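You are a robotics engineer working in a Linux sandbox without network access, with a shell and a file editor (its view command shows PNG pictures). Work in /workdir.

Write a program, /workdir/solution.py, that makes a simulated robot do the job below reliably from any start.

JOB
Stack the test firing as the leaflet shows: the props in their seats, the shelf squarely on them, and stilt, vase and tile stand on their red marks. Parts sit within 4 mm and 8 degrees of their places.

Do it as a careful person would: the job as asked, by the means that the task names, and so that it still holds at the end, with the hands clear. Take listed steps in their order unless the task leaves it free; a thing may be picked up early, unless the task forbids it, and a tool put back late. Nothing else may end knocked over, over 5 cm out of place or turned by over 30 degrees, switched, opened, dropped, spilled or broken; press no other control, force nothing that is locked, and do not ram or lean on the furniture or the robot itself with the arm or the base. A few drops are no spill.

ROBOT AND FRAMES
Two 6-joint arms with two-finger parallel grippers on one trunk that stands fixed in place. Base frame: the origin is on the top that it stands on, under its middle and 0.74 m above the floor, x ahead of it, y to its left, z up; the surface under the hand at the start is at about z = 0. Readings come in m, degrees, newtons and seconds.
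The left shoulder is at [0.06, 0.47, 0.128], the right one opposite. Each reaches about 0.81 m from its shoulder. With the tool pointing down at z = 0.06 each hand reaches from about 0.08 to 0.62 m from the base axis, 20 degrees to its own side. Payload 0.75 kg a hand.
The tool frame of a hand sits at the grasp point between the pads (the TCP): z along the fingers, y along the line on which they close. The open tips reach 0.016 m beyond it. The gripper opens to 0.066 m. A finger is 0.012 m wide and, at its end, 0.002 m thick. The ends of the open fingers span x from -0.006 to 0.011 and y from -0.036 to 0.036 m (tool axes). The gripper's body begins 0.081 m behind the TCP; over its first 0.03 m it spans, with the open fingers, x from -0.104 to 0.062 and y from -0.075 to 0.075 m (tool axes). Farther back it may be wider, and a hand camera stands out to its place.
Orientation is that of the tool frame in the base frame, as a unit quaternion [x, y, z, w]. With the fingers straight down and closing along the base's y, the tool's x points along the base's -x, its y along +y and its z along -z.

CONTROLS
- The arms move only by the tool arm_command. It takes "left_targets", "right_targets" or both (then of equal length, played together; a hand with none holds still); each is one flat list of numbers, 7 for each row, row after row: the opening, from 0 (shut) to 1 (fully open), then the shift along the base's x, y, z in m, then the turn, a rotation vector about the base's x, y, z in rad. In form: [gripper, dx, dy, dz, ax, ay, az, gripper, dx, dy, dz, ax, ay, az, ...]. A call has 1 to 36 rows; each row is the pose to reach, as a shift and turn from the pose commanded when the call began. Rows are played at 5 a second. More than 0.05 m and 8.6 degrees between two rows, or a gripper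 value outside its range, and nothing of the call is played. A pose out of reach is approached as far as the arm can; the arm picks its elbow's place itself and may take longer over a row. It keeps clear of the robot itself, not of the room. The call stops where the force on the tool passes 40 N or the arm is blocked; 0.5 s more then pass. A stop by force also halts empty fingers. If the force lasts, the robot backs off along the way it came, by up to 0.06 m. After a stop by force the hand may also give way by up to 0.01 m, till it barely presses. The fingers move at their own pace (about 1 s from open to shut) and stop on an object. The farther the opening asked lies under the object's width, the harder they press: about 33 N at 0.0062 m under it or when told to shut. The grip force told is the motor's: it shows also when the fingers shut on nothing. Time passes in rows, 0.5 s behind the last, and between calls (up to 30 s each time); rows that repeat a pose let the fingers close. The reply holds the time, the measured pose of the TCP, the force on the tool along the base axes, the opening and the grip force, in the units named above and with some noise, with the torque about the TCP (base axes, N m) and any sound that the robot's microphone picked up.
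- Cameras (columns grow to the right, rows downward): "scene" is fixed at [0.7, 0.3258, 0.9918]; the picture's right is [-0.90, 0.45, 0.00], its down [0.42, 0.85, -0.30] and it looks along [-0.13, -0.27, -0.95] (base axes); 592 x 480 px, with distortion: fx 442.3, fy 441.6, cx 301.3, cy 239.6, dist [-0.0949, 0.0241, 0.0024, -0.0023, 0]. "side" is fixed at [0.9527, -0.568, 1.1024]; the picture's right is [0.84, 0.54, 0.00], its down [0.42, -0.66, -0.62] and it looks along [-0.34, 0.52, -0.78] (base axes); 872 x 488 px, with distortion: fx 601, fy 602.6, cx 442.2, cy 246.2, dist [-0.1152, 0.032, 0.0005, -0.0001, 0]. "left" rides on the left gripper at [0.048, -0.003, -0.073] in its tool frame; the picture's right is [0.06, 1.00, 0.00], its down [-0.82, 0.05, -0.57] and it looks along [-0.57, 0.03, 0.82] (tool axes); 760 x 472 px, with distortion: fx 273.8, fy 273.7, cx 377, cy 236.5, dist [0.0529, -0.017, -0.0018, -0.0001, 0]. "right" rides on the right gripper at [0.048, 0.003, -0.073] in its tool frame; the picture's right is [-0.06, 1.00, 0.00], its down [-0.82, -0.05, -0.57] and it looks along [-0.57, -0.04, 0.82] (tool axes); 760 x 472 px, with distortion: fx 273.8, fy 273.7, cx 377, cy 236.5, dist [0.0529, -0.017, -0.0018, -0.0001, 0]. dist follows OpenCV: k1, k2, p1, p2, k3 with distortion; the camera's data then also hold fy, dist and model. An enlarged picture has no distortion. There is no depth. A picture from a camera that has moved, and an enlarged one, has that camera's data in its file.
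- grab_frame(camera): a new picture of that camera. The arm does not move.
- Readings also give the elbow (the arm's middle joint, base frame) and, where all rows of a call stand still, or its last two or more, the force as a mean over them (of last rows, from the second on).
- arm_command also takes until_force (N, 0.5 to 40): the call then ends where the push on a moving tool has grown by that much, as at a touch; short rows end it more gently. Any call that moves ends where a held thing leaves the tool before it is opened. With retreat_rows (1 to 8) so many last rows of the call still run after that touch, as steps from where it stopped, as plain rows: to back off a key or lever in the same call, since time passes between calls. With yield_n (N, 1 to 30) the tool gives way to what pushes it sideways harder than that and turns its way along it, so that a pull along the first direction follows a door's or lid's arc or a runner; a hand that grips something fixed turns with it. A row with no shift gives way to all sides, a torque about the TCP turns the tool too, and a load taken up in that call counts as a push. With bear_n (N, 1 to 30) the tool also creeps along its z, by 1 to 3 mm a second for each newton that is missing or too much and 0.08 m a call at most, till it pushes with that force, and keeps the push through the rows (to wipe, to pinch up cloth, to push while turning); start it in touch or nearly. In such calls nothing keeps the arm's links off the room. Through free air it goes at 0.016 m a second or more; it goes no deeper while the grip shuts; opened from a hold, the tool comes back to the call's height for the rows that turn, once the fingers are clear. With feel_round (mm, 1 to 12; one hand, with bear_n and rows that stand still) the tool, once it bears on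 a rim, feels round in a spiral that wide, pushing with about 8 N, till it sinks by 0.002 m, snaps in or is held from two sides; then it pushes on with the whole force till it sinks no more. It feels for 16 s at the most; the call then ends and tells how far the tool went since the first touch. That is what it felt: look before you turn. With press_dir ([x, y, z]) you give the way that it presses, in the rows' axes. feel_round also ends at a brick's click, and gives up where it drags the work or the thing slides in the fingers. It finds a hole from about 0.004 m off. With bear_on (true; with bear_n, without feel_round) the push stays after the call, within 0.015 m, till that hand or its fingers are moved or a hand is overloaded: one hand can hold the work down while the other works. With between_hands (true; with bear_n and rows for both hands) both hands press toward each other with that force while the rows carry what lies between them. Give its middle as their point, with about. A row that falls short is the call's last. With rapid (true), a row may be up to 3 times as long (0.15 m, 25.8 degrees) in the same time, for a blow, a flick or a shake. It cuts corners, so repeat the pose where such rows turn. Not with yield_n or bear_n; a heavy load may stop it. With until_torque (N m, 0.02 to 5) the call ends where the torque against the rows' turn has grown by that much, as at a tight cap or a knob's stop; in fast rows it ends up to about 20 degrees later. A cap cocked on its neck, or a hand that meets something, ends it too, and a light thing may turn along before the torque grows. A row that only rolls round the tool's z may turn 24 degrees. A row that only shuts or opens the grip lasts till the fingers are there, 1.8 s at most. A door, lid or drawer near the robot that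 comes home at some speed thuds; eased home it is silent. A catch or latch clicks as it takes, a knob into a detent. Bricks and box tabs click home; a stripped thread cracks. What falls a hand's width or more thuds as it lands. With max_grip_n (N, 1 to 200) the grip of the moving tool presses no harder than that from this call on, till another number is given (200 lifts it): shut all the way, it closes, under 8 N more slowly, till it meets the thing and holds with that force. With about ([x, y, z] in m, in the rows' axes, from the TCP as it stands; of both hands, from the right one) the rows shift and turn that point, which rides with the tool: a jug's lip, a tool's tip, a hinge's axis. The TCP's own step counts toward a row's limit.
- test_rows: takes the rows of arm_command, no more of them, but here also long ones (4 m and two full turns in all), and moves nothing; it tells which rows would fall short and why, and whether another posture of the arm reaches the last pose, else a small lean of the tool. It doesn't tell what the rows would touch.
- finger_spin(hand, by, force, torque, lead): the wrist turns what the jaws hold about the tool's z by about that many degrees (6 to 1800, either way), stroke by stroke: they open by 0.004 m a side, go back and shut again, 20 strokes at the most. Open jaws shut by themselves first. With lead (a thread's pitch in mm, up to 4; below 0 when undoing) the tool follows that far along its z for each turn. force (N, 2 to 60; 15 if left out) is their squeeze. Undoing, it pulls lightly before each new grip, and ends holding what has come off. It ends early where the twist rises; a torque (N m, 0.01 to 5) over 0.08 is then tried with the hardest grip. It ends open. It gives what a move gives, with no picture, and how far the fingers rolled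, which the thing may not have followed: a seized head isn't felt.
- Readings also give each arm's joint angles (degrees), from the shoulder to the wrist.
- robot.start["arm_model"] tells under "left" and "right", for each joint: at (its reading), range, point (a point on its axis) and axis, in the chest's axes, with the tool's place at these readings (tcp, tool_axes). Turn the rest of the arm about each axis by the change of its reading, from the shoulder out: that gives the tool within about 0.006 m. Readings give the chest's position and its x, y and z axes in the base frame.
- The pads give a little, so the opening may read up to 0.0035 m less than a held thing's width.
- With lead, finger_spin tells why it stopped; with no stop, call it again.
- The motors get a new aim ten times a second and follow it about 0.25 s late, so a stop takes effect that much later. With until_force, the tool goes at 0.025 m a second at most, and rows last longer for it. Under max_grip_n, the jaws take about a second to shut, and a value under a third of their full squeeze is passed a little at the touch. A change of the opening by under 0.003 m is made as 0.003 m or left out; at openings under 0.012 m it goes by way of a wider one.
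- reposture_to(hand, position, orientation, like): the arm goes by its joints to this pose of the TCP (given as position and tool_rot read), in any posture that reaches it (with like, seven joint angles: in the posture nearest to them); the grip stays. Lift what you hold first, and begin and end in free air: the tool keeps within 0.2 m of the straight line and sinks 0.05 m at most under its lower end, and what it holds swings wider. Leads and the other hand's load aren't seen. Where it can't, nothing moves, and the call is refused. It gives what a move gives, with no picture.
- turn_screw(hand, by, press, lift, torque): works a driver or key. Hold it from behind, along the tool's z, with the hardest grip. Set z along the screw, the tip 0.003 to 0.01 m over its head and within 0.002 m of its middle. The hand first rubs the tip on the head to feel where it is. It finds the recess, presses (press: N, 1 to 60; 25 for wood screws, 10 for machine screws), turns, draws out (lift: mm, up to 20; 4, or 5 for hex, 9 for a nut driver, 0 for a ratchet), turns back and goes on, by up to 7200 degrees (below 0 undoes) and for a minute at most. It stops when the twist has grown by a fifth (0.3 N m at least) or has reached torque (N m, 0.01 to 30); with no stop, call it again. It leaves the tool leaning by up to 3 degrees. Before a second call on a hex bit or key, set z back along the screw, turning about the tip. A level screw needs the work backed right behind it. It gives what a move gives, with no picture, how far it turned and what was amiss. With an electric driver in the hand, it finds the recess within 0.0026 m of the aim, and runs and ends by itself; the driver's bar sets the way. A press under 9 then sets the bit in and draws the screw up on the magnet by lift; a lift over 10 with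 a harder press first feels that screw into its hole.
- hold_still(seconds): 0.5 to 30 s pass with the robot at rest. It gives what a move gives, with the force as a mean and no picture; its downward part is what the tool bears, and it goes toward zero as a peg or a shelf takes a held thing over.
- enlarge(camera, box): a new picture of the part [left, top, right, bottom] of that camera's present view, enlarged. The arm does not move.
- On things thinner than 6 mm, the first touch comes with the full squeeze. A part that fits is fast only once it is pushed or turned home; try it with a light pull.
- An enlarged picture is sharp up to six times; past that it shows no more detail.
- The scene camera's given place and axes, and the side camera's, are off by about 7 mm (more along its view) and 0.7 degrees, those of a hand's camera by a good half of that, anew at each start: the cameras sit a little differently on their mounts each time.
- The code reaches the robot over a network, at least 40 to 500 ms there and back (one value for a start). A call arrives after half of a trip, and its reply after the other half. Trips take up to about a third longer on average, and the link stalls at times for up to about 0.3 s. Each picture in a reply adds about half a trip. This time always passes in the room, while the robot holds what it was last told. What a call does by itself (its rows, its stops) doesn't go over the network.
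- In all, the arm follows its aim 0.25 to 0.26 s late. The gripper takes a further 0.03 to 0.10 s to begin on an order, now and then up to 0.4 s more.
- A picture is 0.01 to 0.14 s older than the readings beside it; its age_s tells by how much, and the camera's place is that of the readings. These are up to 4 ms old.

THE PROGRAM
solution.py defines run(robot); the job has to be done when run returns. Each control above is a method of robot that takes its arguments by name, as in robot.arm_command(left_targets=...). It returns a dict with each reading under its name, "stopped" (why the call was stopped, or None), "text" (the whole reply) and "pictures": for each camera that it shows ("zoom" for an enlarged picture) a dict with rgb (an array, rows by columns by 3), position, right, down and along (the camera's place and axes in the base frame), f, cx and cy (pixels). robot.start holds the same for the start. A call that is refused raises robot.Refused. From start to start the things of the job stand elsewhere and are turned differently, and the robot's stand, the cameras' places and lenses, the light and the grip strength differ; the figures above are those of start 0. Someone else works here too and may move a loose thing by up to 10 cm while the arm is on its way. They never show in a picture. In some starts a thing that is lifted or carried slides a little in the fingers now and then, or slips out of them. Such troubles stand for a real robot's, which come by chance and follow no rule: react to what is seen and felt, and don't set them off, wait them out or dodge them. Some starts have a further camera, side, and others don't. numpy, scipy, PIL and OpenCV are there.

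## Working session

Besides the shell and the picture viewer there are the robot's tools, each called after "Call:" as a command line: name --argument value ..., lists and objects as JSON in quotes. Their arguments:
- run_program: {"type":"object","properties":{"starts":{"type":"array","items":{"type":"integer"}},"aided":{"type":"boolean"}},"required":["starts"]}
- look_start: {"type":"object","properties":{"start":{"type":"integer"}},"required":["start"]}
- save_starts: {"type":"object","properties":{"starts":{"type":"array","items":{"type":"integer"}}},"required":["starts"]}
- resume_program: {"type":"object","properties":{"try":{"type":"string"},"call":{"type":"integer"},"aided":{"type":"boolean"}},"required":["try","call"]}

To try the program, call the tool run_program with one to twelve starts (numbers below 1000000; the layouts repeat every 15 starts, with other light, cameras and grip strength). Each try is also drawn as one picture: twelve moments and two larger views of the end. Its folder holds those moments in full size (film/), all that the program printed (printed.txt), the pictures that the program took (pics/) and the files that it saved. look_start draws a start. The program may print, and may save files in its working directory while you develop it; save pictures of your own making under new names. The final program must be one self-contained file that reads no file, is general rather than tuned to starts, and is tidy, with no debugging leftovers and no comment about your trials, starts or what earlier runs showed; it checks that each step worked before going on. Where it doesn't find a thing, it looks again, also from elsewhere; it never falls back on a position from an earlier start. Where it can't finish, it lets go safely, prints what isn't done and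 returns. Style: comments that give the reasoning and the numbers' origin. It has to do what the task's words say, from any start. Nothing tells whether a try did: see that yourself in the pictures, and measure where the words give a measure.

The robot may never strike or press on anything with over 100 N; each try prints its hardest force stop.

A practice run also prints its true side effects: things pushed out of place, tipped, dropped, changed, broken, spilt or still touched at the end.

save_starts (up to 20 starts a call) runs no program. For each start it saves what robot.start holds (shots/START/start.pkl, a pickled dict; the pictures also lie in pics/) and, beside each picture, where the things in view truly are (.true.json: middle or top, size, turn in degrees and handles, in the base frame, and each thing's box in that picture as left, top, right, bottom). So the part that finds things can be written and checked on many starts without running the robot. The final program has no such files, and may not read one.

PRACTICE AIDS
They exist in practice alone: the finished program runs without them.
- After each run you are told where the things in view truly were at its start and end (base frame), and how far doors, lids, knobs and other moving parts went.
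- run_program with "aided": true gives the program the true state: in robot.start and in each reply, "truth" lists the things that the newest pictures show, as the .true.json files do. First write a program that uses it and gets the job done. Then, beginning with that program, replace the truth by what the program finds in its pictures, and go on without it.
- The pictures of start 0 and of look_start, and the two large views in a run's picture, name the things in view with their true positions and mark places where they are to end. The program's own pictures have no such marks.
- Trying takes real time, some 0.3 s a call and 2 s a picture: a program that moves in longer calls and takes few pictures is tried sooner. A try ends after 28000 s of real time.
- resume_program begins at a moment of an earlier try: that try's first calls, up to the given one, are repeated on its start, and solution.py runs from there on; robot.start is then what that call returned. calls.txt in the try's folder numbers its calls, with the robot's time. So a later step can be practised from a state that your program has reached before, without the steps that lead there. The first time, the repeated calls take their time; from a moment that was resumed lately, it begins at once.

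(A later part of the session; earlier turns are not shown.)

```bash
cd /workdir; ls; wc -l src/*.py; ls bak; awk 'length>100' src/*.py | head
```

```text
bak
dev
pics
runs
shots
solution.py
src
start0
v
   105 src/a_head.py
   321 src/b_shapes.py
   414 src/c_vision.py
   173 src/d_arm.py
   309 src/e_hand.py
   174 src/f_plan.py
   325 src/g_scene.py
   465 src/h_job.py
  2286 total
final_candidate_1.py
src_0040
src_0110
src_0150
src_0210
src_0230
src_0300
src_035
src_038
src_039
src_042
src_043b
src_044
src_046
    return other if other.in_sight and other.evidence > this.evidence + 0.03 * this.points else thing
```

```bash
cd /workdir; cat src/a_head.py src/b_shapes.py
```

```text
"""Stack the test firing as its leaflet shows.

The leaflet's order is: stilt on the slab's red ring, bowl on the stilt, three
props in their seats, shelf on the props, vase on the shelf's red ring, stand on
its red oblong, and the two tiles in the stand.

The arms are soft and their readings are off by degrees, while seats and slots
leave about a millimetre. So every move is steered by the hand's own camera,
which sees fingers, part and target in one picture.
"""
import collections
import contextlib
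import functools
import itertools
import operator

import cv2
import numpy as np
from scipy.linalg import block_diag
from scipy.ndimage import uniform_filter1d
from scipy.spatial.transform import Rotation

MM = 1e-3
DEG = np.pi / 180
UP = np.array([0.0, 0.0, 1.0])


class Trouble(Exception):
    """A step did not go as planned, and the robot has to look again."""


# ---------------------------------------------------------------------------
# Poses are 4 x 4 matrices, in metres. A step is a shift and a rotation vector.
# ---------------------------------------------------------------------------
def pose(p=(0, 0, 0), R=None):
    T = np.eye(4)
    T[:3, 3] = p
    if R is not None:
        T[:3, :3] = R
    return T


def inv(T):
    return pose(-T[:3, :3].T @ T[:3, 3], T[:3, :3].T)


def apply(T, points):
    return np.asarray(points) @ T[:3, :3].T + T[:3, 3]


def turn(rotvec):
    return Rotation.from_rotvec(rotvec).as_matrix()


def rot_y(a):
    c, s = np.cos(a), np.sin(a)
    return np.array([[c, 0, s], [0, 1, 0], [-s, 0, c]])


def rot_z(a):
    c, s = np.cos(a), np.sin(a)
    return np.array([[c, -s, 0], [s, c, 0], [0, 0, 1]])


def nudged(T, step):
    """T shifted by step[:3] and turned about its own origin by step[3:]."""
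    return pose(T[:3, 3] + step[:3], turn(step[3:]) @ T[:3, :3])


def step_between(A, B):
    """The step that nudges A onto B."""
    spin = Rotation.from_matrix(B[:3, :3] @ A[:3, :3].T).as_rotvec()
    return np.r_[B[:3, 3] - A[:3, 3], spin]


def shifted(T, shift):
    return pose(T[:3, 3] + shift, T[:3, :3])


def spun(T, angle):
    """T turned about the vertical through its origin."""
    return pose(T[:3, 3], rot_z(angle) @ T[:3, :3])


def yaw_of(T):
    return np.arctan2(T[1, 0] - T[0, 1], T[0, 0] + T[1, 1])


def lean_of(T):
    return np.arccos(np.clip(T[2, 2], -1, 1))


def wrap(a, period=2 * np.pi):
    return (a + period / 2) % period - period / 2


def norm(v):
    return np.linalg.norm(v, axis=-1)


def doubt(across, up, lean, yaw):
    """The covariance of a step, from standard deviations in mm and degrees."""
    return np.diag([across * MM] * 2 + [up * MM] + [lean * DEG] * 2 + [yaw * DEG]) ** 2


# ---------------------------------------------------------------------------
# Shapes. Sizes are in mm, measured in enlarged pictures of the parts. Each
# shape has its origin in the middle of its foot.
# ---------------------------------------------------------------------------
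# Typical RGB of each surface. Only its change across an edge and its tint against
# the rest of the picture are used, so the light and a colour cast matter little.
PAINTS = dict(
    table=(205, 170, 120), board=(108, 83, 61), wood=(190, 155, 100),
    slab=(222, 205, 162), slab_side=(165, 148, 115), band=(55, 48, 42),
    seat=(175, 155, 118), red=(135, 58, 36), wash=(228, 218, 200),
    clay=(205, 168, 116), clay_side=(174, 133, 85), hole=(60, 42, 28),
    stilt=(222, 210, 188), stilt_side=(175, 160, 135), pink=(198, 122, 119),
    pink_inside=(108, 49, 52), yellow=(210, 170, 62), brick=(165, 83, 44),
    slot=(60, 22, 13), green=(112, 152, 94), blue=(95, 112, 152),
    paper=(205, 198, 185), black=(25, 22, 20))
PAINT_NAMES = list(PAINTS)
# The paints, the same in deep shade, and last of all the room beyond the table.
COLOURS = np.r_[[*PAINTS.values()], 0.45 * np.array([*PAINTS.values()]), [(140, 130, 115)]]
MARK_WIDTH = 1.6 * MM


def circle(r, x=0, y=0, n=32):
    a = np.arange(n) * 2 * np.pi / n
    return np.c_[x + r * np.cos(a), y + r * np.sin(a)]


def oblong(half_x, half_y, x=0, y=0, cut=0):
    """An anticlockwise outline, with its corners cut off if asked."""
    if cut:
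        half = [(half_x, half_y - cut), (half_x - cut, half_y),
                (cut - half_x, half_y), (-half_x, half_y - cut)]
    else:
        half = [(half_x, half_y), (-half_x, half_y)]
    return np.r_[np.array(half), -np.array(half)] + (x, y)


def at_height(outline, z):
    return np.c_[outline, np.full(len(outline), z)]


class Shape:
    """Painted triangles and red lines to see it by, and solids to keep clear of.

    `period` is the turn about the vertical after which it looks the same; a
    round shape has 0.
    """

    def __init__(self, period=360):
        self.period = period * DEG
        self.points, self.faces, self.paints, self.lifts = [], [], [], []
        self.marks, self.solids = np.zeros((0, 2, 3)), np.zeros((0, 7))

    def _add(self, points, faces, paints, lift=0.0):
        self.faces += list(np.add(faces, len(self.points)))
        self.points += list(points * MM)
        self.paints += [PAINT_NAMES.index(paint) for paint in paints]
        self.lifts += [lift] * len(faces)
        return self

    def loft(self, rings, paints):
        """A body through (outline, z) rings. Paints run from the foot to the top,
        and a body that closes on itself has no top."""
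        n = len(rings[0][0])
        fan = np.array([(0, i, i + 1) for i in range(1, n - 1)])
        band = np.array([face for i in range(n) for j in [(i + 1) % n]
                         for face in ((i, j, j + n), (i, j + n, i + n))])
        parts = [(band + k * n, paints[k]) for k in range(len(rings) - 1)]
        if len(paints) == len(rings):
            parts += [(fan[:, ::-1], paints[0]), (fan + (len(rings) - 1) * n, paints[-1])]
        return self._add(np.vstack([at_height(*ring) for ring in rings]),
                         np.vstack([faces for faces, _ in parts]),
                         [paint for faces, paint in parts for _ in faces])

    def lathe(self, profile, paints, x=0, y=0, n=32):
        return self.loft([(circle(r, x, y, n), z) for r, z in profile], paints)

    def block(self, half_x, half_y, low, high, side, top, x=0, y=0):
        outline = oblong(half_x, half_y, x, y)
        self.solid(low, high, half_x, half_y, x=x, y=y)
        return self.loft([(outline, low), (outline, high)], [side, top])

    def opening(self, outline, z, paint):
        """A recess, drawn as a dark patch that shows through the top face."""
        fan = [(0, i, i + 1) for i in range(1, len(outline) - 1)]
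        return self._add(at_height(outline, z), fan, [paint] * len(fan), lift=4.5 * MM)

    def mark(self, outline, z):
        line = at_height(outline, z) * MM
        self.marks = np.r_[self.marks, np.stack([line, np.roll(line, -1, 0)], 1)]
        return self

    def solid(self, low, high, half_x=0, half_y=0, r=0, x=0, y=0):
        """An upright box grown sideways by r; without the box, a cylinder."""
        row = np.array([[x, y, (low + high) / 2, half_x, half_y, (high - low) / 2, r]])
        self.solids = np.r_[self.solids, row * MM]
        return self

    def done(self):
        self.points, self.faces = np.array(self.points), np.array(self.faces)
        self.paints, self.lifts = np.array(self.paints), np.array(self.lifts)
        a, b, c = self.points[self.faces].transpose(1, 0, 2)
        self.normals = np.cross(b - a, c - a)
        sides = {}
        for k, face in enumerate(self.faces.tolist()):
            for i, j in zip(face, face[1:] + face[:1]):
                sides.setdefault((min(i, j), max(i, j)), []).append(k)
        self.edges = np.array(list(sides))
        self.sides = np.array([(s[0], s[-1]) for s in sides.values()])
        self.low, self.high = self.points.min(0), self.points.max(0)
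        self.middle = (self.low + self.high) / 2
        self.radius = norm(self.points - self.middle).max()
        return self

    def skin(self):
        """Points some 7 mm apart all over the surface, the corners among them."""
        points = [self.points]
        for corners in self.points[self.faces]:
            n = int(norm(corners - np.roll(corners, 1, 0)).max() / (5 * MM)) + 1
            i, j = np.triu_indices(n + 1)
            points.append(np.c_[i, j - i, n - j] / n @ corners)
        points = np.vstack(points)
        return points[np.unique(np.round(points / (7 * MM)), axis=0, return_index=True)[1]]


def board_shape():
    shape = Shape().block(138.8, 338.9, 0, 12, "table", "board")
    shape.block(12.8, 49.5, 12, 25.7, "wood", "wood", x=-85, y=-180)  # the tiles' rack
    for y in (180, 290):  # the shelf's rests
        shape.block(47.5, 6, 12, 42, "wood", "wood", x=-62.5, y=y)
    return shape.done()


def slab_shape():
    outline = oblong(80.2, 100.1, cut=15)
    shape = Shape().loft([(outline, z) for z in (0, 5, 17.7, 30)],
                         ["slab_side", "band", "slab_side", "slab"])
    for x, y, _ in SEATS:
        shape.opening(circle(13.5, x, y), 30, "seat")
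    return shape.mark(circle(24, *STILT_MARK[:2], n=48), 30).solid(0, 30, 62, 82, 18).done()


def shelf_shape():
    outline = oblong(62, 82)
    shape = Shape().loft([(outline, 0), (outline, 10)], ["clay", "wash"]).solid(0, 10, 13, 12)
    for side in (-1, 1):
        shape.opening(oblong(12.9, 12.9, 0, 25 * side, cut=1.5), 10, "hole")
        shape.solid(0, 10, 24.5, 82, x=37.5 * side).solid(0, 10, 13, 22, y=60 * side)
    shape.mark(circle(21, *VASE_MARK[:2], n=48), 10)
    return shape.mark(oblong(15, 40, *STAND_MARK[:2]), 10).done()


def stilt_shape():
    shape = Shape(120).lathe([(21, 0), (21, 9.3), (12, 9.3), (12, 0), (21, 0)],
                             ["stilt_side", "stilt"] * 2)
    for x, y in -circle(16, n=3):
        shape.lathe([(3.3, 9.3), (1.4, 14)], ["stilt_side", "stilt"], x, y, n=12)
    return shape.solid(0, 9.3, r=21.3).solid(9.3, 14, r=18).done()


def stand_shape():
    shape = Shape(180).block(12.9, 37, 0, 18, "brick", "brick")
    for x, y, _ in SLOTS.values():
        shape.opening(oblong(3.95, 13.4, x, y), 17.3, "slot")
    return shape.done()


def tile_shape(glaze):
    outline = oblong(3.5, 13)
    shape = Shape(180).loft([(outline, z) for z in (0, 20.7, 50)], ["clay_side", glaze, glaze])
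    return shape.solid(0, 50, 3.5, 13).done()


def finger_shape(side):
    """In tool axes, from the inner edge of the tip. The wedge has a bulge at its root."""
    sections = [(-81, -24, 19, 8, 27), (-58, -24, 26, 7.3, 27), (-44, -23, 25.5, 6, 27),
                (-39, -21.7, 18.8, 5.4, 26.5), (16, -1.8, 8.2, -0.1, 1.55)]
    rings = [(oblong((x1 - x0) / 2, (y1 - y0) / 2, (x1 + x0) / 2, side * (y1 + y0) / 2), z)
             for z, x0, x1, y0, y1 in sections]
    return Shape().loft(rings, ["black"] * 5).done()


# Where each part's foot belongs on the thing that bears it, as the leaflet shows.
STILT_MARK, BOWL_REST = (18, 0, 30), (0, 0, 14)
SEATS = [(-47, 0, 26), (42, -62, 26), (42, 62, 26)]
SHELF_REST = (0, 0, 90)
VASE_MARK, STAND_MARK = (-37, 0, 10), (40, 0, 10)
SLOTS = {"blue tile": (0, -18, 5), "green tile": (0, 18, 5)}
# The height of each top that a part may stand on, and the places on the board.
TOPS = {"board": 12, "slab": 30, "shelf": 10, "table": 0}
SLAB_PLACE = np.array([-20, 0, 12])
RACK_SLOTS, SHELF_STORE = [(-85, -210, 17), (-85, -150, 17)], (-55, 235, 42)
# A tile that falls back askew has one corner on its slot's floor, and leans on the rim.
JAMS = [pose((0, 0, 3.5 * MM), turn((lean * DEG, 0, 0))) for lean in (-16, 16)]
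# Shifts from its store that leave the shelf well borne by both rests.
SHELF_PLAY = list(itertools.product((0, -20, -40, 20), (0, -16, 16), [0]))

SHAPES = {
    "table": Shape().block(365, 700, -20, 0, "table", "table", x=265).done(),
    "board": board_shape(),
    "slab": slab_shape(),
    "shelf": shelf_shape(),
    "stilt": stilt_shape(),
    "stand": stand_shape(),
    "blue tile": tile_shape("blue"),
    "green tile": tile_shape("green"),
    "prop": Shape(0).lathe([(11.4, 0), (12.5, 1.1), (12.5, 62.9), (11.4, 64)],
                           ["clay_side"] * 2 + ["clay"] * 2)
                    .opening(circle(5, n=20), 64, "hole").opening(circle(5, n=20)[::-1], 0, "hole")
                    .solid(0, 64, r=12.8).done(),
    "bowl": Shape(0).lathe([(22.9, 0), (26, 4.2), (28.1, 13.7), (28.3, 25), (28.5, 36),
                            (25, 36), (25, 13), (18, 4)], ["pink"] * 5 + ["pink_inside"] * 3)
                    .solid(0, 36, r=28.5).done(),
    "vase": Shape(0).lathe([(17.6, 0), (23.9, 8.3), (26.3, 21.6), (23.4, 37.6), (12.2, 54.6),
                            (11, 62.9), (14, 70)], ["yellow"] * 7)
                    .opening(circle(9, n=20), 70, "hole")
                    .solid(0, 38, r=26.3).solid(38, 48, r=22).solid(48, 70, r=15).done(),
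    # The leaflet's sheet, in axes along its slant, from the middle of its foot edge.
    "leaflet": Shape().block(151.5, 210, -2, 0, "paper", "paper", x=-151.5).done(),
}
FINGERS = {side: finger_shape(side) for side in (-1, 1)}
LEAFLET_SLANT = rot_y(61 * DEG)
# The ways in which a part may lie once it has fallen over: its lean, and its turn about its
# own axis. From the first way a hand can stand it up. The vase lies on its shoulder.
FALLEN = {"prop": [(90, 0)], "vase": [(100, 0)], "stand": [(90, 90), (90, 0), (180, 0)],
          **dict.fromkeys(("bowl", "stilt"), [(90, 0), (180, 0)]),
          **dict.fromkeys(SLOTS, [(90, 0), (90, 90)])}
# The paints of the ends and of the side, where only the light tells them apart.
LIT_AND_DIM = {"prop": ("clay", "clay_side"), "stilt": ("stilt", "stilt_side")}


def lying(name):
    """The poses of a part that lies with its middle over the origin."""
    shape = SHAPES[name]
    return [pose((*-(R @ shape.middle)[:2], -(shape.points @ R[2]).min()), R)
            for lean, spin in FALLEN.get(name, []) for R in [rot_y(lean * DEG) @ rot_z(spin * DEG)]]


class Thing:
    """A shape at a pose. Its doubt holds it near that pose in a fit; None fixes it."""

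    def __init__(self, name, T, doubt=None, shape=None, rides=False):
        self.name, self.T, self.doubt, self.rides = name, T, doubt, rides
        self.shape = shape or SHAPES[name]
        # Of the last look: its edge points in view, and the share of them that matched.
        self.points, self.share = 0, 0.0

    @property
    def in_sight(self):
        return self.points >= 20 and self.share >= 0.45

    @property
    def evidence(self):
        """Its matched points beyond the half that a wrong pose may match as well."""
        return self.points * (self.share - 0.5)

    @property
    def gone(self):
        return self.points >= 30 and self.share < 0.25

    @property
    def upright(self):
        return lean_of(self.T) < 3 * DEG

    @property
    def fallen(self):
        return lean_of(self.T) > 45 * DEG

    @property
    def on_its_side(self):
        return abs(self.T[2, 2]) < np.cos(45 * DEG)

    @property
    def p(self):
        return self.T[:3, 3]

    @property
    def middle(self):
        return apply(self.T, self.shape.middle)

    @property
    def paints(self):
        """The paint of each face. The light comes from above, so a part on its side has that
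        lit, and a tile that lies on the dark board has its edges in shade."""
        shape = self.shape
        if self.name in LIT_AND_DIM and self.on_its_side:
            lit, dim = map(PAINT_NAMES.index, LIT_AND_DIM[self.name])
            return np.select([shape.paints == lit, shape.paints == dim], [dim, lit], shape.paints)
        if (self.name not in SLOTS or not self.fallen
                or abs(apply(self.T, shape.points)[:, 2].min() - TOPS["board"] * MM) > 6 * MM):
            return shape.paints
        sides = shape.normals @ self.T[2, :3] < 0.5 * norm(shape.normals)
        return shape.paints + len(PAINTS) * sides

    def moved_to(self, T):
        return Thing(self.name, T, self.doubt, self.shape, self.rides)

    def distances(self, points):
        """How far each point lies outside the solids (below 0 inside)."""
        solids = self.shape.solids[:, None]
        beyond = np.abs(apply(inv(self.T), points) - solids[..., :3]) - solids[..., 3:6]
        x, y, z = beyond.transpose(2, 0, 1)
        aside = box_distance(x, y) - solids[..., 6]
        return box_distance(aside, z).min(0)


def box_distance(a, b):
    """The distance from a corner, given how far a point lies beyond its two sides."""
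    return np.hypot(np.maximum(a, 0), np.maximum(b, 0)) + np.minimum(np.maximum(a, b), 0)


def clearance(points, radii, things, enough=30 * MM):
    """The least gap between some balls and the things, up to `enough`."""
    radii = np.broadcast_to(radii, len(points))
    for thing in things:
        near = norm(points - thing.middle) - radii < thing.shape.radius + max(enough, 0)
        if near.any():
            enough = min(enough, (thing.distances(points[near]) - radii[near]).min())
    return enough
```

```bash
cd /workdir; cat src/c_vision.py
```

```text
# ---------------------------------------------------------------------------
# Seeing: the shapes' edges are drawn into a picture, the real edges are sought
# beside them, and camera and things are moved till the two agree.
# ---------------------------------------------------------------------------
# Brightness, red against green and yellow against blue. The two hues count
# double, since shade changes them less than it changes brightness.
OPPONENT = np.array([[0.33, 0.34, 0.33], [1.2, -1.2, 0], [0.6, 0.6, -1.2]], np.float32)
PAINT_HUES = COLOURS @ OPPONENT.T
PALE_TOPS = [PAINT_NAMES.index(paint) for paint in ("slab", "wash")]
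WIDEST_SHIFT = 48
NEAR, FAR = (7, 5, 4, 3, 2, 2), (18, 13, 9, 6, 4, 3, 2, 2)  # a fit's reaches, pixels
# Shares of edge points that found their edge. A thing in plain view has 0.8 or more.
PLAIN_MATCH, SURE_MATCH, GOOD_MATCH = 0.9, 0.8, 0.75
FAIR_MATCH, CLEAR_MATCH, POOR_MATCH = 0.68, 0.6, 0.5
matched = operator.attrgetter("share")
FIXED = doubt(0.01, 0.01, 0.001, 0.001)  # a camera's place that is known
# How far a thing at rest may be from where it was last seen.
STANDING, LYING = doubt(1.5, 0.05, 0.05, 1.5), doubt(1.5, 0.7, 2, 2)


def doubled(across, down):
    """Slopes with their angle doubled: an edge is then the same whichever side is brighter."""
    both = np.stack([(across ** 2 - down ** 2).sum(-1), (2 * across * down).sum(-1)], -1)
    return both / np.sqrt(norm(both) + 1e-9)[..., None]


class Picture:
    """A picture with its lens. Camera axes: x right, y down, z along."""

    def __init__(self, data):
        self.rgb = data["rgb"]
        self.size = np.array(self.rgb.shape[1::-1])
        self.f = np.array([data["f"], data.get("fy", data["f"])])
        self.centre = np.array([data["cx"], data["cy"]])
        self.dist = np.array(data.get("dist", np.zeros(5)), float)
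        axes = np.c_[data["right"], data["down"], data["along"]]
        self.told = pose(data["position"], Rotation.from_matrix(axes).as_matrix())

    def pixels(self, points):
        depth = np.maximum(points[..., 2], 1e-4)
        x, y = points[..., 0] / depth, points[..., 1] / depth
        k1, k2, p1, p2, _ = self.dist
        r2 = np.minimum(x * x + y * y, 3.0)  # the lens model ends at the corners
        gain = 1 + k1 * r2 + k2 * r2 * r2
        bent = np.stack([x * gain + 2 * p1 * x * y + p2 * (r2 + 2 * x * x),
                         y * gain + p1 * (r2 + 2 * y * y) + 2 * p2 * x * y], -1)
        return bent * self.f + self.centre

    def rays(self, pixels):
        rays = np.c_[(pixels - self.centre) / self.f, np.ones(len(pixels))]
        for _ in range(6):
            rays[:, :2] += (pixels - self.pixels(rays)) / self.f
        return rays

    def holds(self, pixels, margin=0):
        return ((pixels >= margin) & (pixels <= self.size - 1 - margin)).all(-1)

    # Hues and slopes take some 15 MB a picture, so only the latest ones are kept.
    @functools.lru_cache(maxsize=6)
    def hues(self):
        return cv2.GaussianBlur(self.rgb.astype(np.float32) @ OPPONENT.T, (0, 0), 0.7)

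    @functools.lru_cache(maxsize=4)
    def slopes(self, shrink, signed):
        """The hues' slopes across and down a shrunk copy, with a border all round."""
        small = cv2.GaussianBlur(self.hues(), (0, 0), 0.7 * shrink)[::shrink, ::shrink]
        slopes = np.dstack([cv2.Sobel(small, -1, 1, 0), cv2.Sobel(small, -1, 0, 1)]) / 8
        slopes /= norm(slopes)[..., None] + 6  # so that no one strong edge decides
        if not signed:
            slopes = doubled(slopes[..., :3], slopes[..., 3:])
        return np.pad(slopes, [(WIDEST_SHIFT,) * 2] * 2 + [(0, 0)])


# A picture, the pose expected of its camera, that pose's covariance, and balls
# (x, y, z, radius) round the robot, which may hide things.
View = collections.namedtuple("View", "picture camera cov balls", defaults=[np.zeros((0, 4))])


def cast(things, camera, rays):
    """Depth, thing and paint that each ray meets first; -1 stands for the room."""
    depth = np.full(len(rays), np.inf)
    owner, paint = np.full(len(rays), -1), np.full(len(rays), -1)
    units = rays / norm(rays)[:, None]
    for k, thing in enumerate(things):
        shape, T = thing.shape, inv(camera) @ thing.T
        near = np.flatnonzero(norm(np.cross(units, apply(T, shape.middle))) < shape.radius)
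        if not len(near):
            continue
        corners = apply(T, shape.points)[shape.faces]
        front = np.flatnonzero(np.linalg.det(corners) < -1e-13)
        if not len(front):
            continue
        # A ray meets a triangle where it is a positive mix of the corners.
        unmix = np.linalg.inv(corners[front]).transpose(2, 1, 0).astype(np.float32)
        mix = rays[near].astype(np.float32) @ unmix
        with np.errstate(divide="ignore"):
            reach = np.where(mix.min(0) >= 0, 1 / mix.sum(0), np.inf)
        face = (reach - shape.lifts[front].astype(np.float32)).argmin(1)
        reach = reach[np.arange(len(near)), face]
        wins = reach < depth[near]
        depth[near[wins]], owner[near[wins]] = reach[wins], k
        paint[near[wins]] = thing.paints[front[face[wins]]]
    return depth, owner, paint


class Edges:
    """Points along the visible edges of the watched things in one picture."""

    def __init__(self, view, camera, things, watched, spacing=5.0):
        self.picture, self.things = view.picture, things
        rows = [self._sample(things.index(thing), camera, spacing) for thing in watched]
        self.owner, self.local, self.along, self.is_mark = map(np.concatenate, zip(*rows))
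        points, pixels, normals = self.place(camera)
        aside = [self.picture.rays(pixels + side * normals) for side in (-2, 2)]
        found = cast(things, camera, np.vstack([points / points[:, 2:], *aside]))
        depth, owner, paint = (a.reshape(3, -1) for a in found)
        hidden = depth[0] < points[:, 2] - 3 * MM
        # Next to a finger, a thing lies in too deep a shade to be seen.
        covered = (depth < points[:, 2] - 6 * MM) | (paint == PAINT_NAMES.index("black"))
        hidden |= (covered & (owner != self.owner)).any(0)
        balls, units = apply(inv(camera), view.balls[:, :3]), points / norm(points)[:, None]
        hidden |= (norm(np.cross(units[:, None], balls)) < view.balls[:, 3]).any(1)
        before = np.where(self.is_mark, PAINT_NAMES.index("red"), paint[1])
        self.change = PAINT_HUES[paint[2]] - PAINT_HUES[before]
        # Against the room, or between like colours, either side may be the brighter.
        # In a part's shade, a pale top loses up to a third of its brightness.
        shaded = (np.isin(paint[1:], PALE_TOPS) & (owner[1:] != self.owner)).any(0)
        self.unsure = (paint[1:] < 0).any(0) | (norm(self.change) < np.where(shaded, 80, 45))
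        keep = ~hidden & (norm(self.change) > 15)
        for name in ("owner", "local", "along", "is_mark", "change", "unsure"):
            setattr(self, name, getattr(self, name)[keep])

    def _sample(self, k, camera, spacing):
        shape, T = self.things[k].shape, inv(camera) @ self.things[k].T
        front = ((inv(T)[:3, 3] - shape.points[shape.faces[:, 0]]) * shape.normals).sum(1) > 0
        (a, b), paints = shape.sides.T, self.things[k].paints
        shows = (front[a] != front[b]) | (front[a] & ((a == b) | (paints[a] != paints[b])))
        lines = np.r_[shape.points[shape.edges[shows]], shape.marks]
        # Short pieces keep the spacing even along lines that run toward the lens.
        count = np.ceil(norm(lines[:, 1] - lines[:, 0]) / (4 * MM) + 1e-6).astype(int)
        line = np.repeat(np.arange(len(lines)), count)
        nth = np.arange(len(line)) - np.repeat(np.cumsum(count) - count, count)
        piece = (lines[line, 1] - lines[line, 0]) / count[line, None]
        start = lines[line, 0] + piece * nth[:, None]
        ends = apply(T, np.stack([start, start + piece], 1))
        pixels = self.picture.pixels(ends)
        seen = (ends[..., 2] > 0.02).all(1) & self.picture.holds(pixels, 6).any(1)
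        run = np.r_[0, np.cumsum(norm(pixels[:, 1] - pixels[:, 0]) * seen)]
        stops = np.arange(spacing / 2, run[-1], spacing)
        i = np.searchsorted(run, stops, "right") - 1
        local = start[i] + piece[i] * ((stops - run[i]) / (run[i + 1] - run[i]))[:, None]
        inside = self.picture.holds(self.picture.pixels(apply(T, local)), 6)
        i, local = i[inside], local[inside]
        return np.full(len(i), k), local, piece[i] / norm(piece[i])[:, None], line[i] >= shows.sum()

    def place(self, camera):
        """The points in the camera's axes, their pixels and the edges' normals."""
        T = (inv(camera) @ np.array([thing.T for thing in self.things]))[self.owner]
        points = np.einsum("nij,nj->ni", T[:, :3, :3], self.local) + T[:, :3, 3]
        ahead = points + np.einsum("nij,nj->ni", T[:, :3, :3], self.along) * 1e-4
        pixels = self.picture.pixels(points)
        tangents = self.picture.pixels(ahead) - pixels
        tangents /= norm(tangents)[:, None] + 1e-12
        return points, pixels, tangents[:, ::-1] * (1, -1)

    def search(self, camera, reach):
        """Find the real edge within `reach` pixels of each point."""
        points, pixels, normals = self.place(camera)
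        if not len(points):
            self.found, self.weight = pixels, np.zeros(0)
            return
        offsets = np.arange(-reach - 0.5, reach + 0.6, 0.5)
        tangents = normals[:, ::-1] * (-1, 1)

        def slope(offset):
            line = pixels[:, None] + offset[..., None] * normals[:, None]
            total = 0
            for sign, t in itertools.product((-1, 1), (-1.5, 0, 1.5)):
                at = line + 0.75 * sign * normals[:, None] + t * tangents[:, None]
                total = total + sign * cv2.remap(self.picture.hues(), at.astype(np.float32), None,
                                                 cv2.INTER_LINEAR, borderMode=cv2.BORDER_REPLICATE)
            return total / 4.5

        # A red line is two opposite edges, one line's width apart.
        half = np.maximum(0.4 * MARK_WIDTH * self.picture.f[0] / points[:, 2], 1.0) * self.is_mark
        step = slope(offsets + half[:, None])
        if self.is_mark.any():
            step[self.is_mark] = (step - slope(offsets - half[:, None]))[self.is_mark] / 2
        size = norm(step) + 1e-6
        agree = (step * self.change[:, None]).sum(2) / size / norm(self.change)[:, None]
        score = size * np.clip(1.5 * agree, 0.8 * self.unsure[:, None], 1)
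        left, mid, right = score[:, :-2], score[:, 1:-1], score[:, 2:]
        peaks = np.where((mid > left) & (mid >= right), mid, 0)
        best = (np.sqrt(peaks) * np.exp(-0.5 * (offsets[1:-1] / reach) ** 2)).argmax(1)
        left, mid, right, peak = (a[np.arange(len(best)), best] for a in (left, mid, right, peaks))
        fine = np.clip(0.5 * (right - left) / np.maximum(2 * mid - left - right, 1e-6), -1, 1)
        self.found = pixels + (offsets[1:-1][best] + 0.5 * fine)[:, None] * normals
        # Grain gives slopes of about 2 a pixel, a clear edge 10 or more.
        self.weight = np.clip((peak - 2.5) / 7.5, 0, 1)

    def misses(self, camera):
        _, pixels, normals = self.place(camera)
        return ((self.found - pixels) * normals).sum(1)

    def best_shifts(self, camera, reach, shrink, count=1, signed=True):
        """(score, shift in pixels) where all points together best lie on edges."""
        _, pixels, normals = self.place(camera)
        use = ~self.is_mark & self.picture.holds(pixels, shrink)
        if use.sum() < 8:
            return []
        unit = self.change / norm(self.change)[:, None]
        slope = (normals[:, :, None] * unit[:, None]).astype(np.float32)
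        expected = slope.reshape(-1, 6) if signed else doubled(slope[:, 0], slope[:, 1])
        slopes, r = self.picture.slopes(shrink, signed), min(int(reach / shrink), WIDEST_SHIFT)
        at = np.rint(pixels[use] / shrink).astype(int) + WIDEST_SHIFT
        score = sum(slopes[v - r:v + r + 1, u - r:u + r + 1] @ e
                    for e, (u, v) in zip(expected[use], at)) / use.sum()
        v, u = np.nonzero(score >= cv2.dilate(score, np.ones((5, 5))))
        return [(score[v[k], u[k]], np.array([u[k] - r, v[k] - r]) * float(shrink))
                for k in np.argsort(-score[v, u])[:count]]


class Fit:
    """Cameras and watched things, moved till their edges match the views.

    The things themselves stay as they are: `seen` has a copy of each at its new
    pose. Things that ride go with the first camera. `first` holds steps to set out
    with, for the cameras and then the things. Standing things stay put till the
    reach is down to `loose_within`, since they might settle on a neighbour's edge.
    """

    def __init__(self, views, things, watched, reaches, first=(), loose_within=np.inf):
        self.views, self.cameras = views, [view.camera for view in views]
        self.seen = {thing: thing.moved_to(thing.T) for thing in things}
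        twins, watched = list(self.seen.values()), [self.seen[thing] for thing in watched]
        free = [twin for twin in watched if twin.doubt is not None]
        # A round thing shows no turn about its axis, so it keeps the one it has.
        stiffness = block_diag(*(np.linalg.inv(view.cov) for view in views), *(
            np.linalg.inv(twin.doubt) + (0 if twin.shape.period else 1e9) * np.outer(axis, axis)
            for twin in free for axis in [np.r_[0, 0, 0, twin.T[:3, 2]]]))
        firm = np.diag(np.repeat([0] * len(views) + [1e14 * (not twin.rides) for twin in free], 6))
        moved = np.zeros(len(stiffness))
        moved[:len(first)] = first
        self._move(moved, free)
        for n, reach in enumerate(reaches):
            if n % 2 == 0:
                self.edges = [Edges(*pair, twins, watched) for pair in zip(views, self.cameras)]
            for edges, camera in zip(self.edges, self.cameras):
                edges.search(camera, reach)
            for _ in range(3):
                rows = [self._slopes(k, twins, free) for k in range(len(views))]
                J, miss, weight = map(np.concatenate, zip(*rows))
                # Far misses are other edges. Neighbouring points err together, so
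                # each counts as 1.5 pixels of noise.
                weight = weight / (1 + (miss / (0.35 * reach)) ** 2) ** 2 / 1.5 ** 2
                H = stiffness + firm * (reach > loose_within) + J.T @ (J * weight[:, None])
                step = np.linalg.solve(H, J.T @ (miss * weight) - stiffness @ moved)
                moved += step
                self._move(step, free)
        self.camera_cov = np.linalg.inv(H)[:6, :6]
        self.good = [(np.abs(edges.misses(camera)) < 1.3) & (edges.weight > 0.1)
                     for edges, camera in zip(self.edges, self.cameras)]
        self.share, self.share_of_all = (good.sum() / max(len(good), 1)
                                         for good in (self.good[0], np.concatenate(self.good)))
        for thing, twin in self.seen.items():
            twin.points, twin.share = self.match(thing)

    @property
    def camera(self):
        return self.cameras[0]

    @property
    def view(self):
        """The first view, from where its camera was found to be."""
        return View(self.views[0].picture, self.camera, FIXED)

    def match(self, thing, view=0):
        """A thing's edge points in a view, and the share of them that found an edge."""
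        good = self.good[view][self.edges[view].owner == list(self.seen).index(thing)]
        return len(good), good.sum() / max(len(good), 1)

    def seek(self, thing, steps, spread, margin=0.15, reaches=FAR):
        """Fit a thing anew from some steps away; keep a match that is better by a margin."""
        twin = self.seen[thing]
        others = [other for other in self.seen.values() if other is not twin]
        views = [view._replace(camera=camera, cov=FIXED)
                 for view, camera in zip(self.views, self.cameras)]

        def fitted(step, doubt, reaches):
            guess = Thing(thing.name, twin.T, doubt, thing.shape)
            fit = Fit(views, others + [guess], [guess], reaches, np.r_[[0] * 6 * len(views), step])
            good = np.concatenate(fit.good)
            return good.sum() / (len(good) + 10), fit.seen[guess]

        options = [(fitted([], None, NEAR[-1:])[0] + margin, twin)]
        options += [fitted(step, spread, reaches) for step in steps]
        self.seen[thing] = max(options, key=lambda option: option[0])[1]

    def _move(self, step, free):
        steps, before = step.reshape(-1, 6), self.camera
        self.cameras = [nudged(*pair) for pair in zip(self.cameras, steps)]
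        for twin, part in zip(free, steps[len(self.cameras):]):
            twin.T = nudged(twin.T, part)
        for twin in self.seen.values():
            if twin.rides:
                twin.T = self.camera @ inv(before) @ twin.T

    def _slopes(self, view, twins, free):
        """How a view's misses change with the steps; the misses; and their weights."""
        edges, camera = self.edges[view], self.cameras[view]
        points, pixels, normals = edges.place(camera)
        pull = np.c_[normals, -(normals * points[:, :2]).sum(1) / points[:, 2]]
        pull = (pull * edges.picture.f[0] / points[:, 2:]) @ camera[:3, :3].T
        world = apply(camera, points)

        def about(T, part):
            return np.c_[pull, np.cross(world - T[:3, 3], pull)] * part[:, None]

        rides = np.array([float(twin.rides) for twin in twins])[edges.owner]
        columns = [about(T, rides * (k == 0) - (k == view)) for k, T in enumerate(self.cameras)]
        columns += [about(twin.T, edges.owner == twins.index(twin)) for twin in free]
        return np.hstack(columns), ((edges.found - pixels) * normals).sum(1), edges.weight


def refitted(view, things, thing, change):
    """The thing, fitted anew after a change of its pose in its own axes."""
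    guess = thing.moved_to(thing.T @ change)
    guess.doubt = STANDING if guess.upright else LYING
    return Fit([view], things + [guess], [guess], NEAR).seen[guess]


def overturn(shape):
    return pose(shape.middle, rot_y(np.pi)) @ pose(-shape.middle)


def right_way_round(view, things, thing):
    """The thing, turned over in its place if clearly more of its edges show that way.

    A block has the same outline both ways, so the share of matched edges cannot tell.
    """
    if thing.name == "stilt":
        return by_its_tips(view, things, thing)
    if thing.name == "prop" or not thing.fallen:  # a prop's two ends are alike
        return thing
    this, other = (refitted(view, things, thing, T) for T in (pose(), overturn(thing.shape)))
    return other if other.in_sight and other.evidence > this.evidence + 0.03 * this.points else thing


def turn_to_tips(view, stilt):
    """The turn that brings a stilt's tips to where they show on its upper face, if they do.

    They are too faint for edges. But going round the ring, the brightness was measured
    to change by 2.6 % or more in 6 degrees at the tips, and by under 0.5 % on a bare face.
    """
    face = 0 if stilt.fallen else 9.3
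    ring = np.stack([at_height(-circle(r, n=120), face) for r in (15, 16, 17)]) * MM
    pixels = view.picture.pixels(apply(inv(view.camera) @ stilt.T, ring)).astype(np.float32)
    light = np.log(cv2.remap(view.picture.hues(), pixels, None, cv2.INTER_LINEAR)[..., 0] + 1)
    change = np.abs(np.roll(light, 1, 1) - np.roll(light, -1, 1)).mean(0)
    thirds = uniform_filter1d(change, 9, mode="wrap").reshape(3, -1)
    best = thirds.mean(0).argmax()
    shown = np.median(thirds[:, best]) - np.median(thirds) > 0.014
    return wrap(best * 3 * DEG, stilt.shape.period) if shown else None


def by_its_tips(view, things, stilt):
    """The stilt, turned as its tips tell. If it lies flat and shows none, it lies on them."""
    if stilt.on_its_side or not stilt.in_sight:
        return stilt
    if stilt.fallen != (turn_to_tips(view, stilt) is None):
        stilt = refitted(view, things, stilt, overturn(stilt.shape))
    return refitted(view, things, stilt, pose(R=rot_z(turn_to_tips(view, stilt) or 0)))


def tint(rgb):
    """Red and blue against green, as logarithms: shade leaves these much as they are."""
    logs = np.log(np.asarray(rgb, float) + 10)
    return logs[..., ::2] - logs[..., 1:2]


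def has_its_colour(view, things, thing):
    """Whether a thing shows the tints of its paints, given the cast of the whole picture.

    Tints were measured to vary by up to 0.1 for pale paints and 0.26 for strong ones.
    """
    picture, things = view.picture, things + [thing]
    corners = picture.pixels(apply(inv(view.camera) @ thing.T, thing.shape.points))
    grid = np.array(list(itertools.product(np.arange(0.025, 1, 0.05), repeat=2)))
    pixels = np.r_[corners.min(0) + grid * np.ptp(corners, axis=0), grid * picture.size]
    pixels = np.rint(pixels[picture.holds(pixels)]).astype(int)
    _, owner, paint = cast(things, view.camera, picture.rays(pixels))
    paints = COLOURS[paint]
    errors = tint(picture.rgb[pixels[:, 1], pixels[:, 0]]) - tint(paints)
    allowed = 0.2 + 0.25 * norm(tint(paints) - tint(PAINTS["slab"]))
    lit = (owner >= 0) & (paints.max(1) > 100)
    own, rest = lit & (owner == len(things) - 1), lit & (owner < len(things) - 1)
    if not (own.any() and rest.any()):
        return False
    return np.mean((norm(errors - np.median(errors[rest], 0)) < allowed)[own]) > 0.5


def swung(picture, camera, shift):
    """The camera, turned so that what it sees moves by so many pixels."""
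    return camera @ pose(R=turn([shift[1] / picture.f[1], -shift[0] / picture.f[0], 0]))


def slid(picture, camera, thing, shift):
    """The thing's pose, moved level so that it shows so many pixels aside."""
    pixel = picture.pixels(apply(inv(camera), thing.middle)) + shift
    ray = camera[:3, :3] @ picture.rays(pixel[None])[0]
    way = camera[:3, 3] - thing.middle
    return shifted(thing.T, way - ray * way[2] / ray[2])
```

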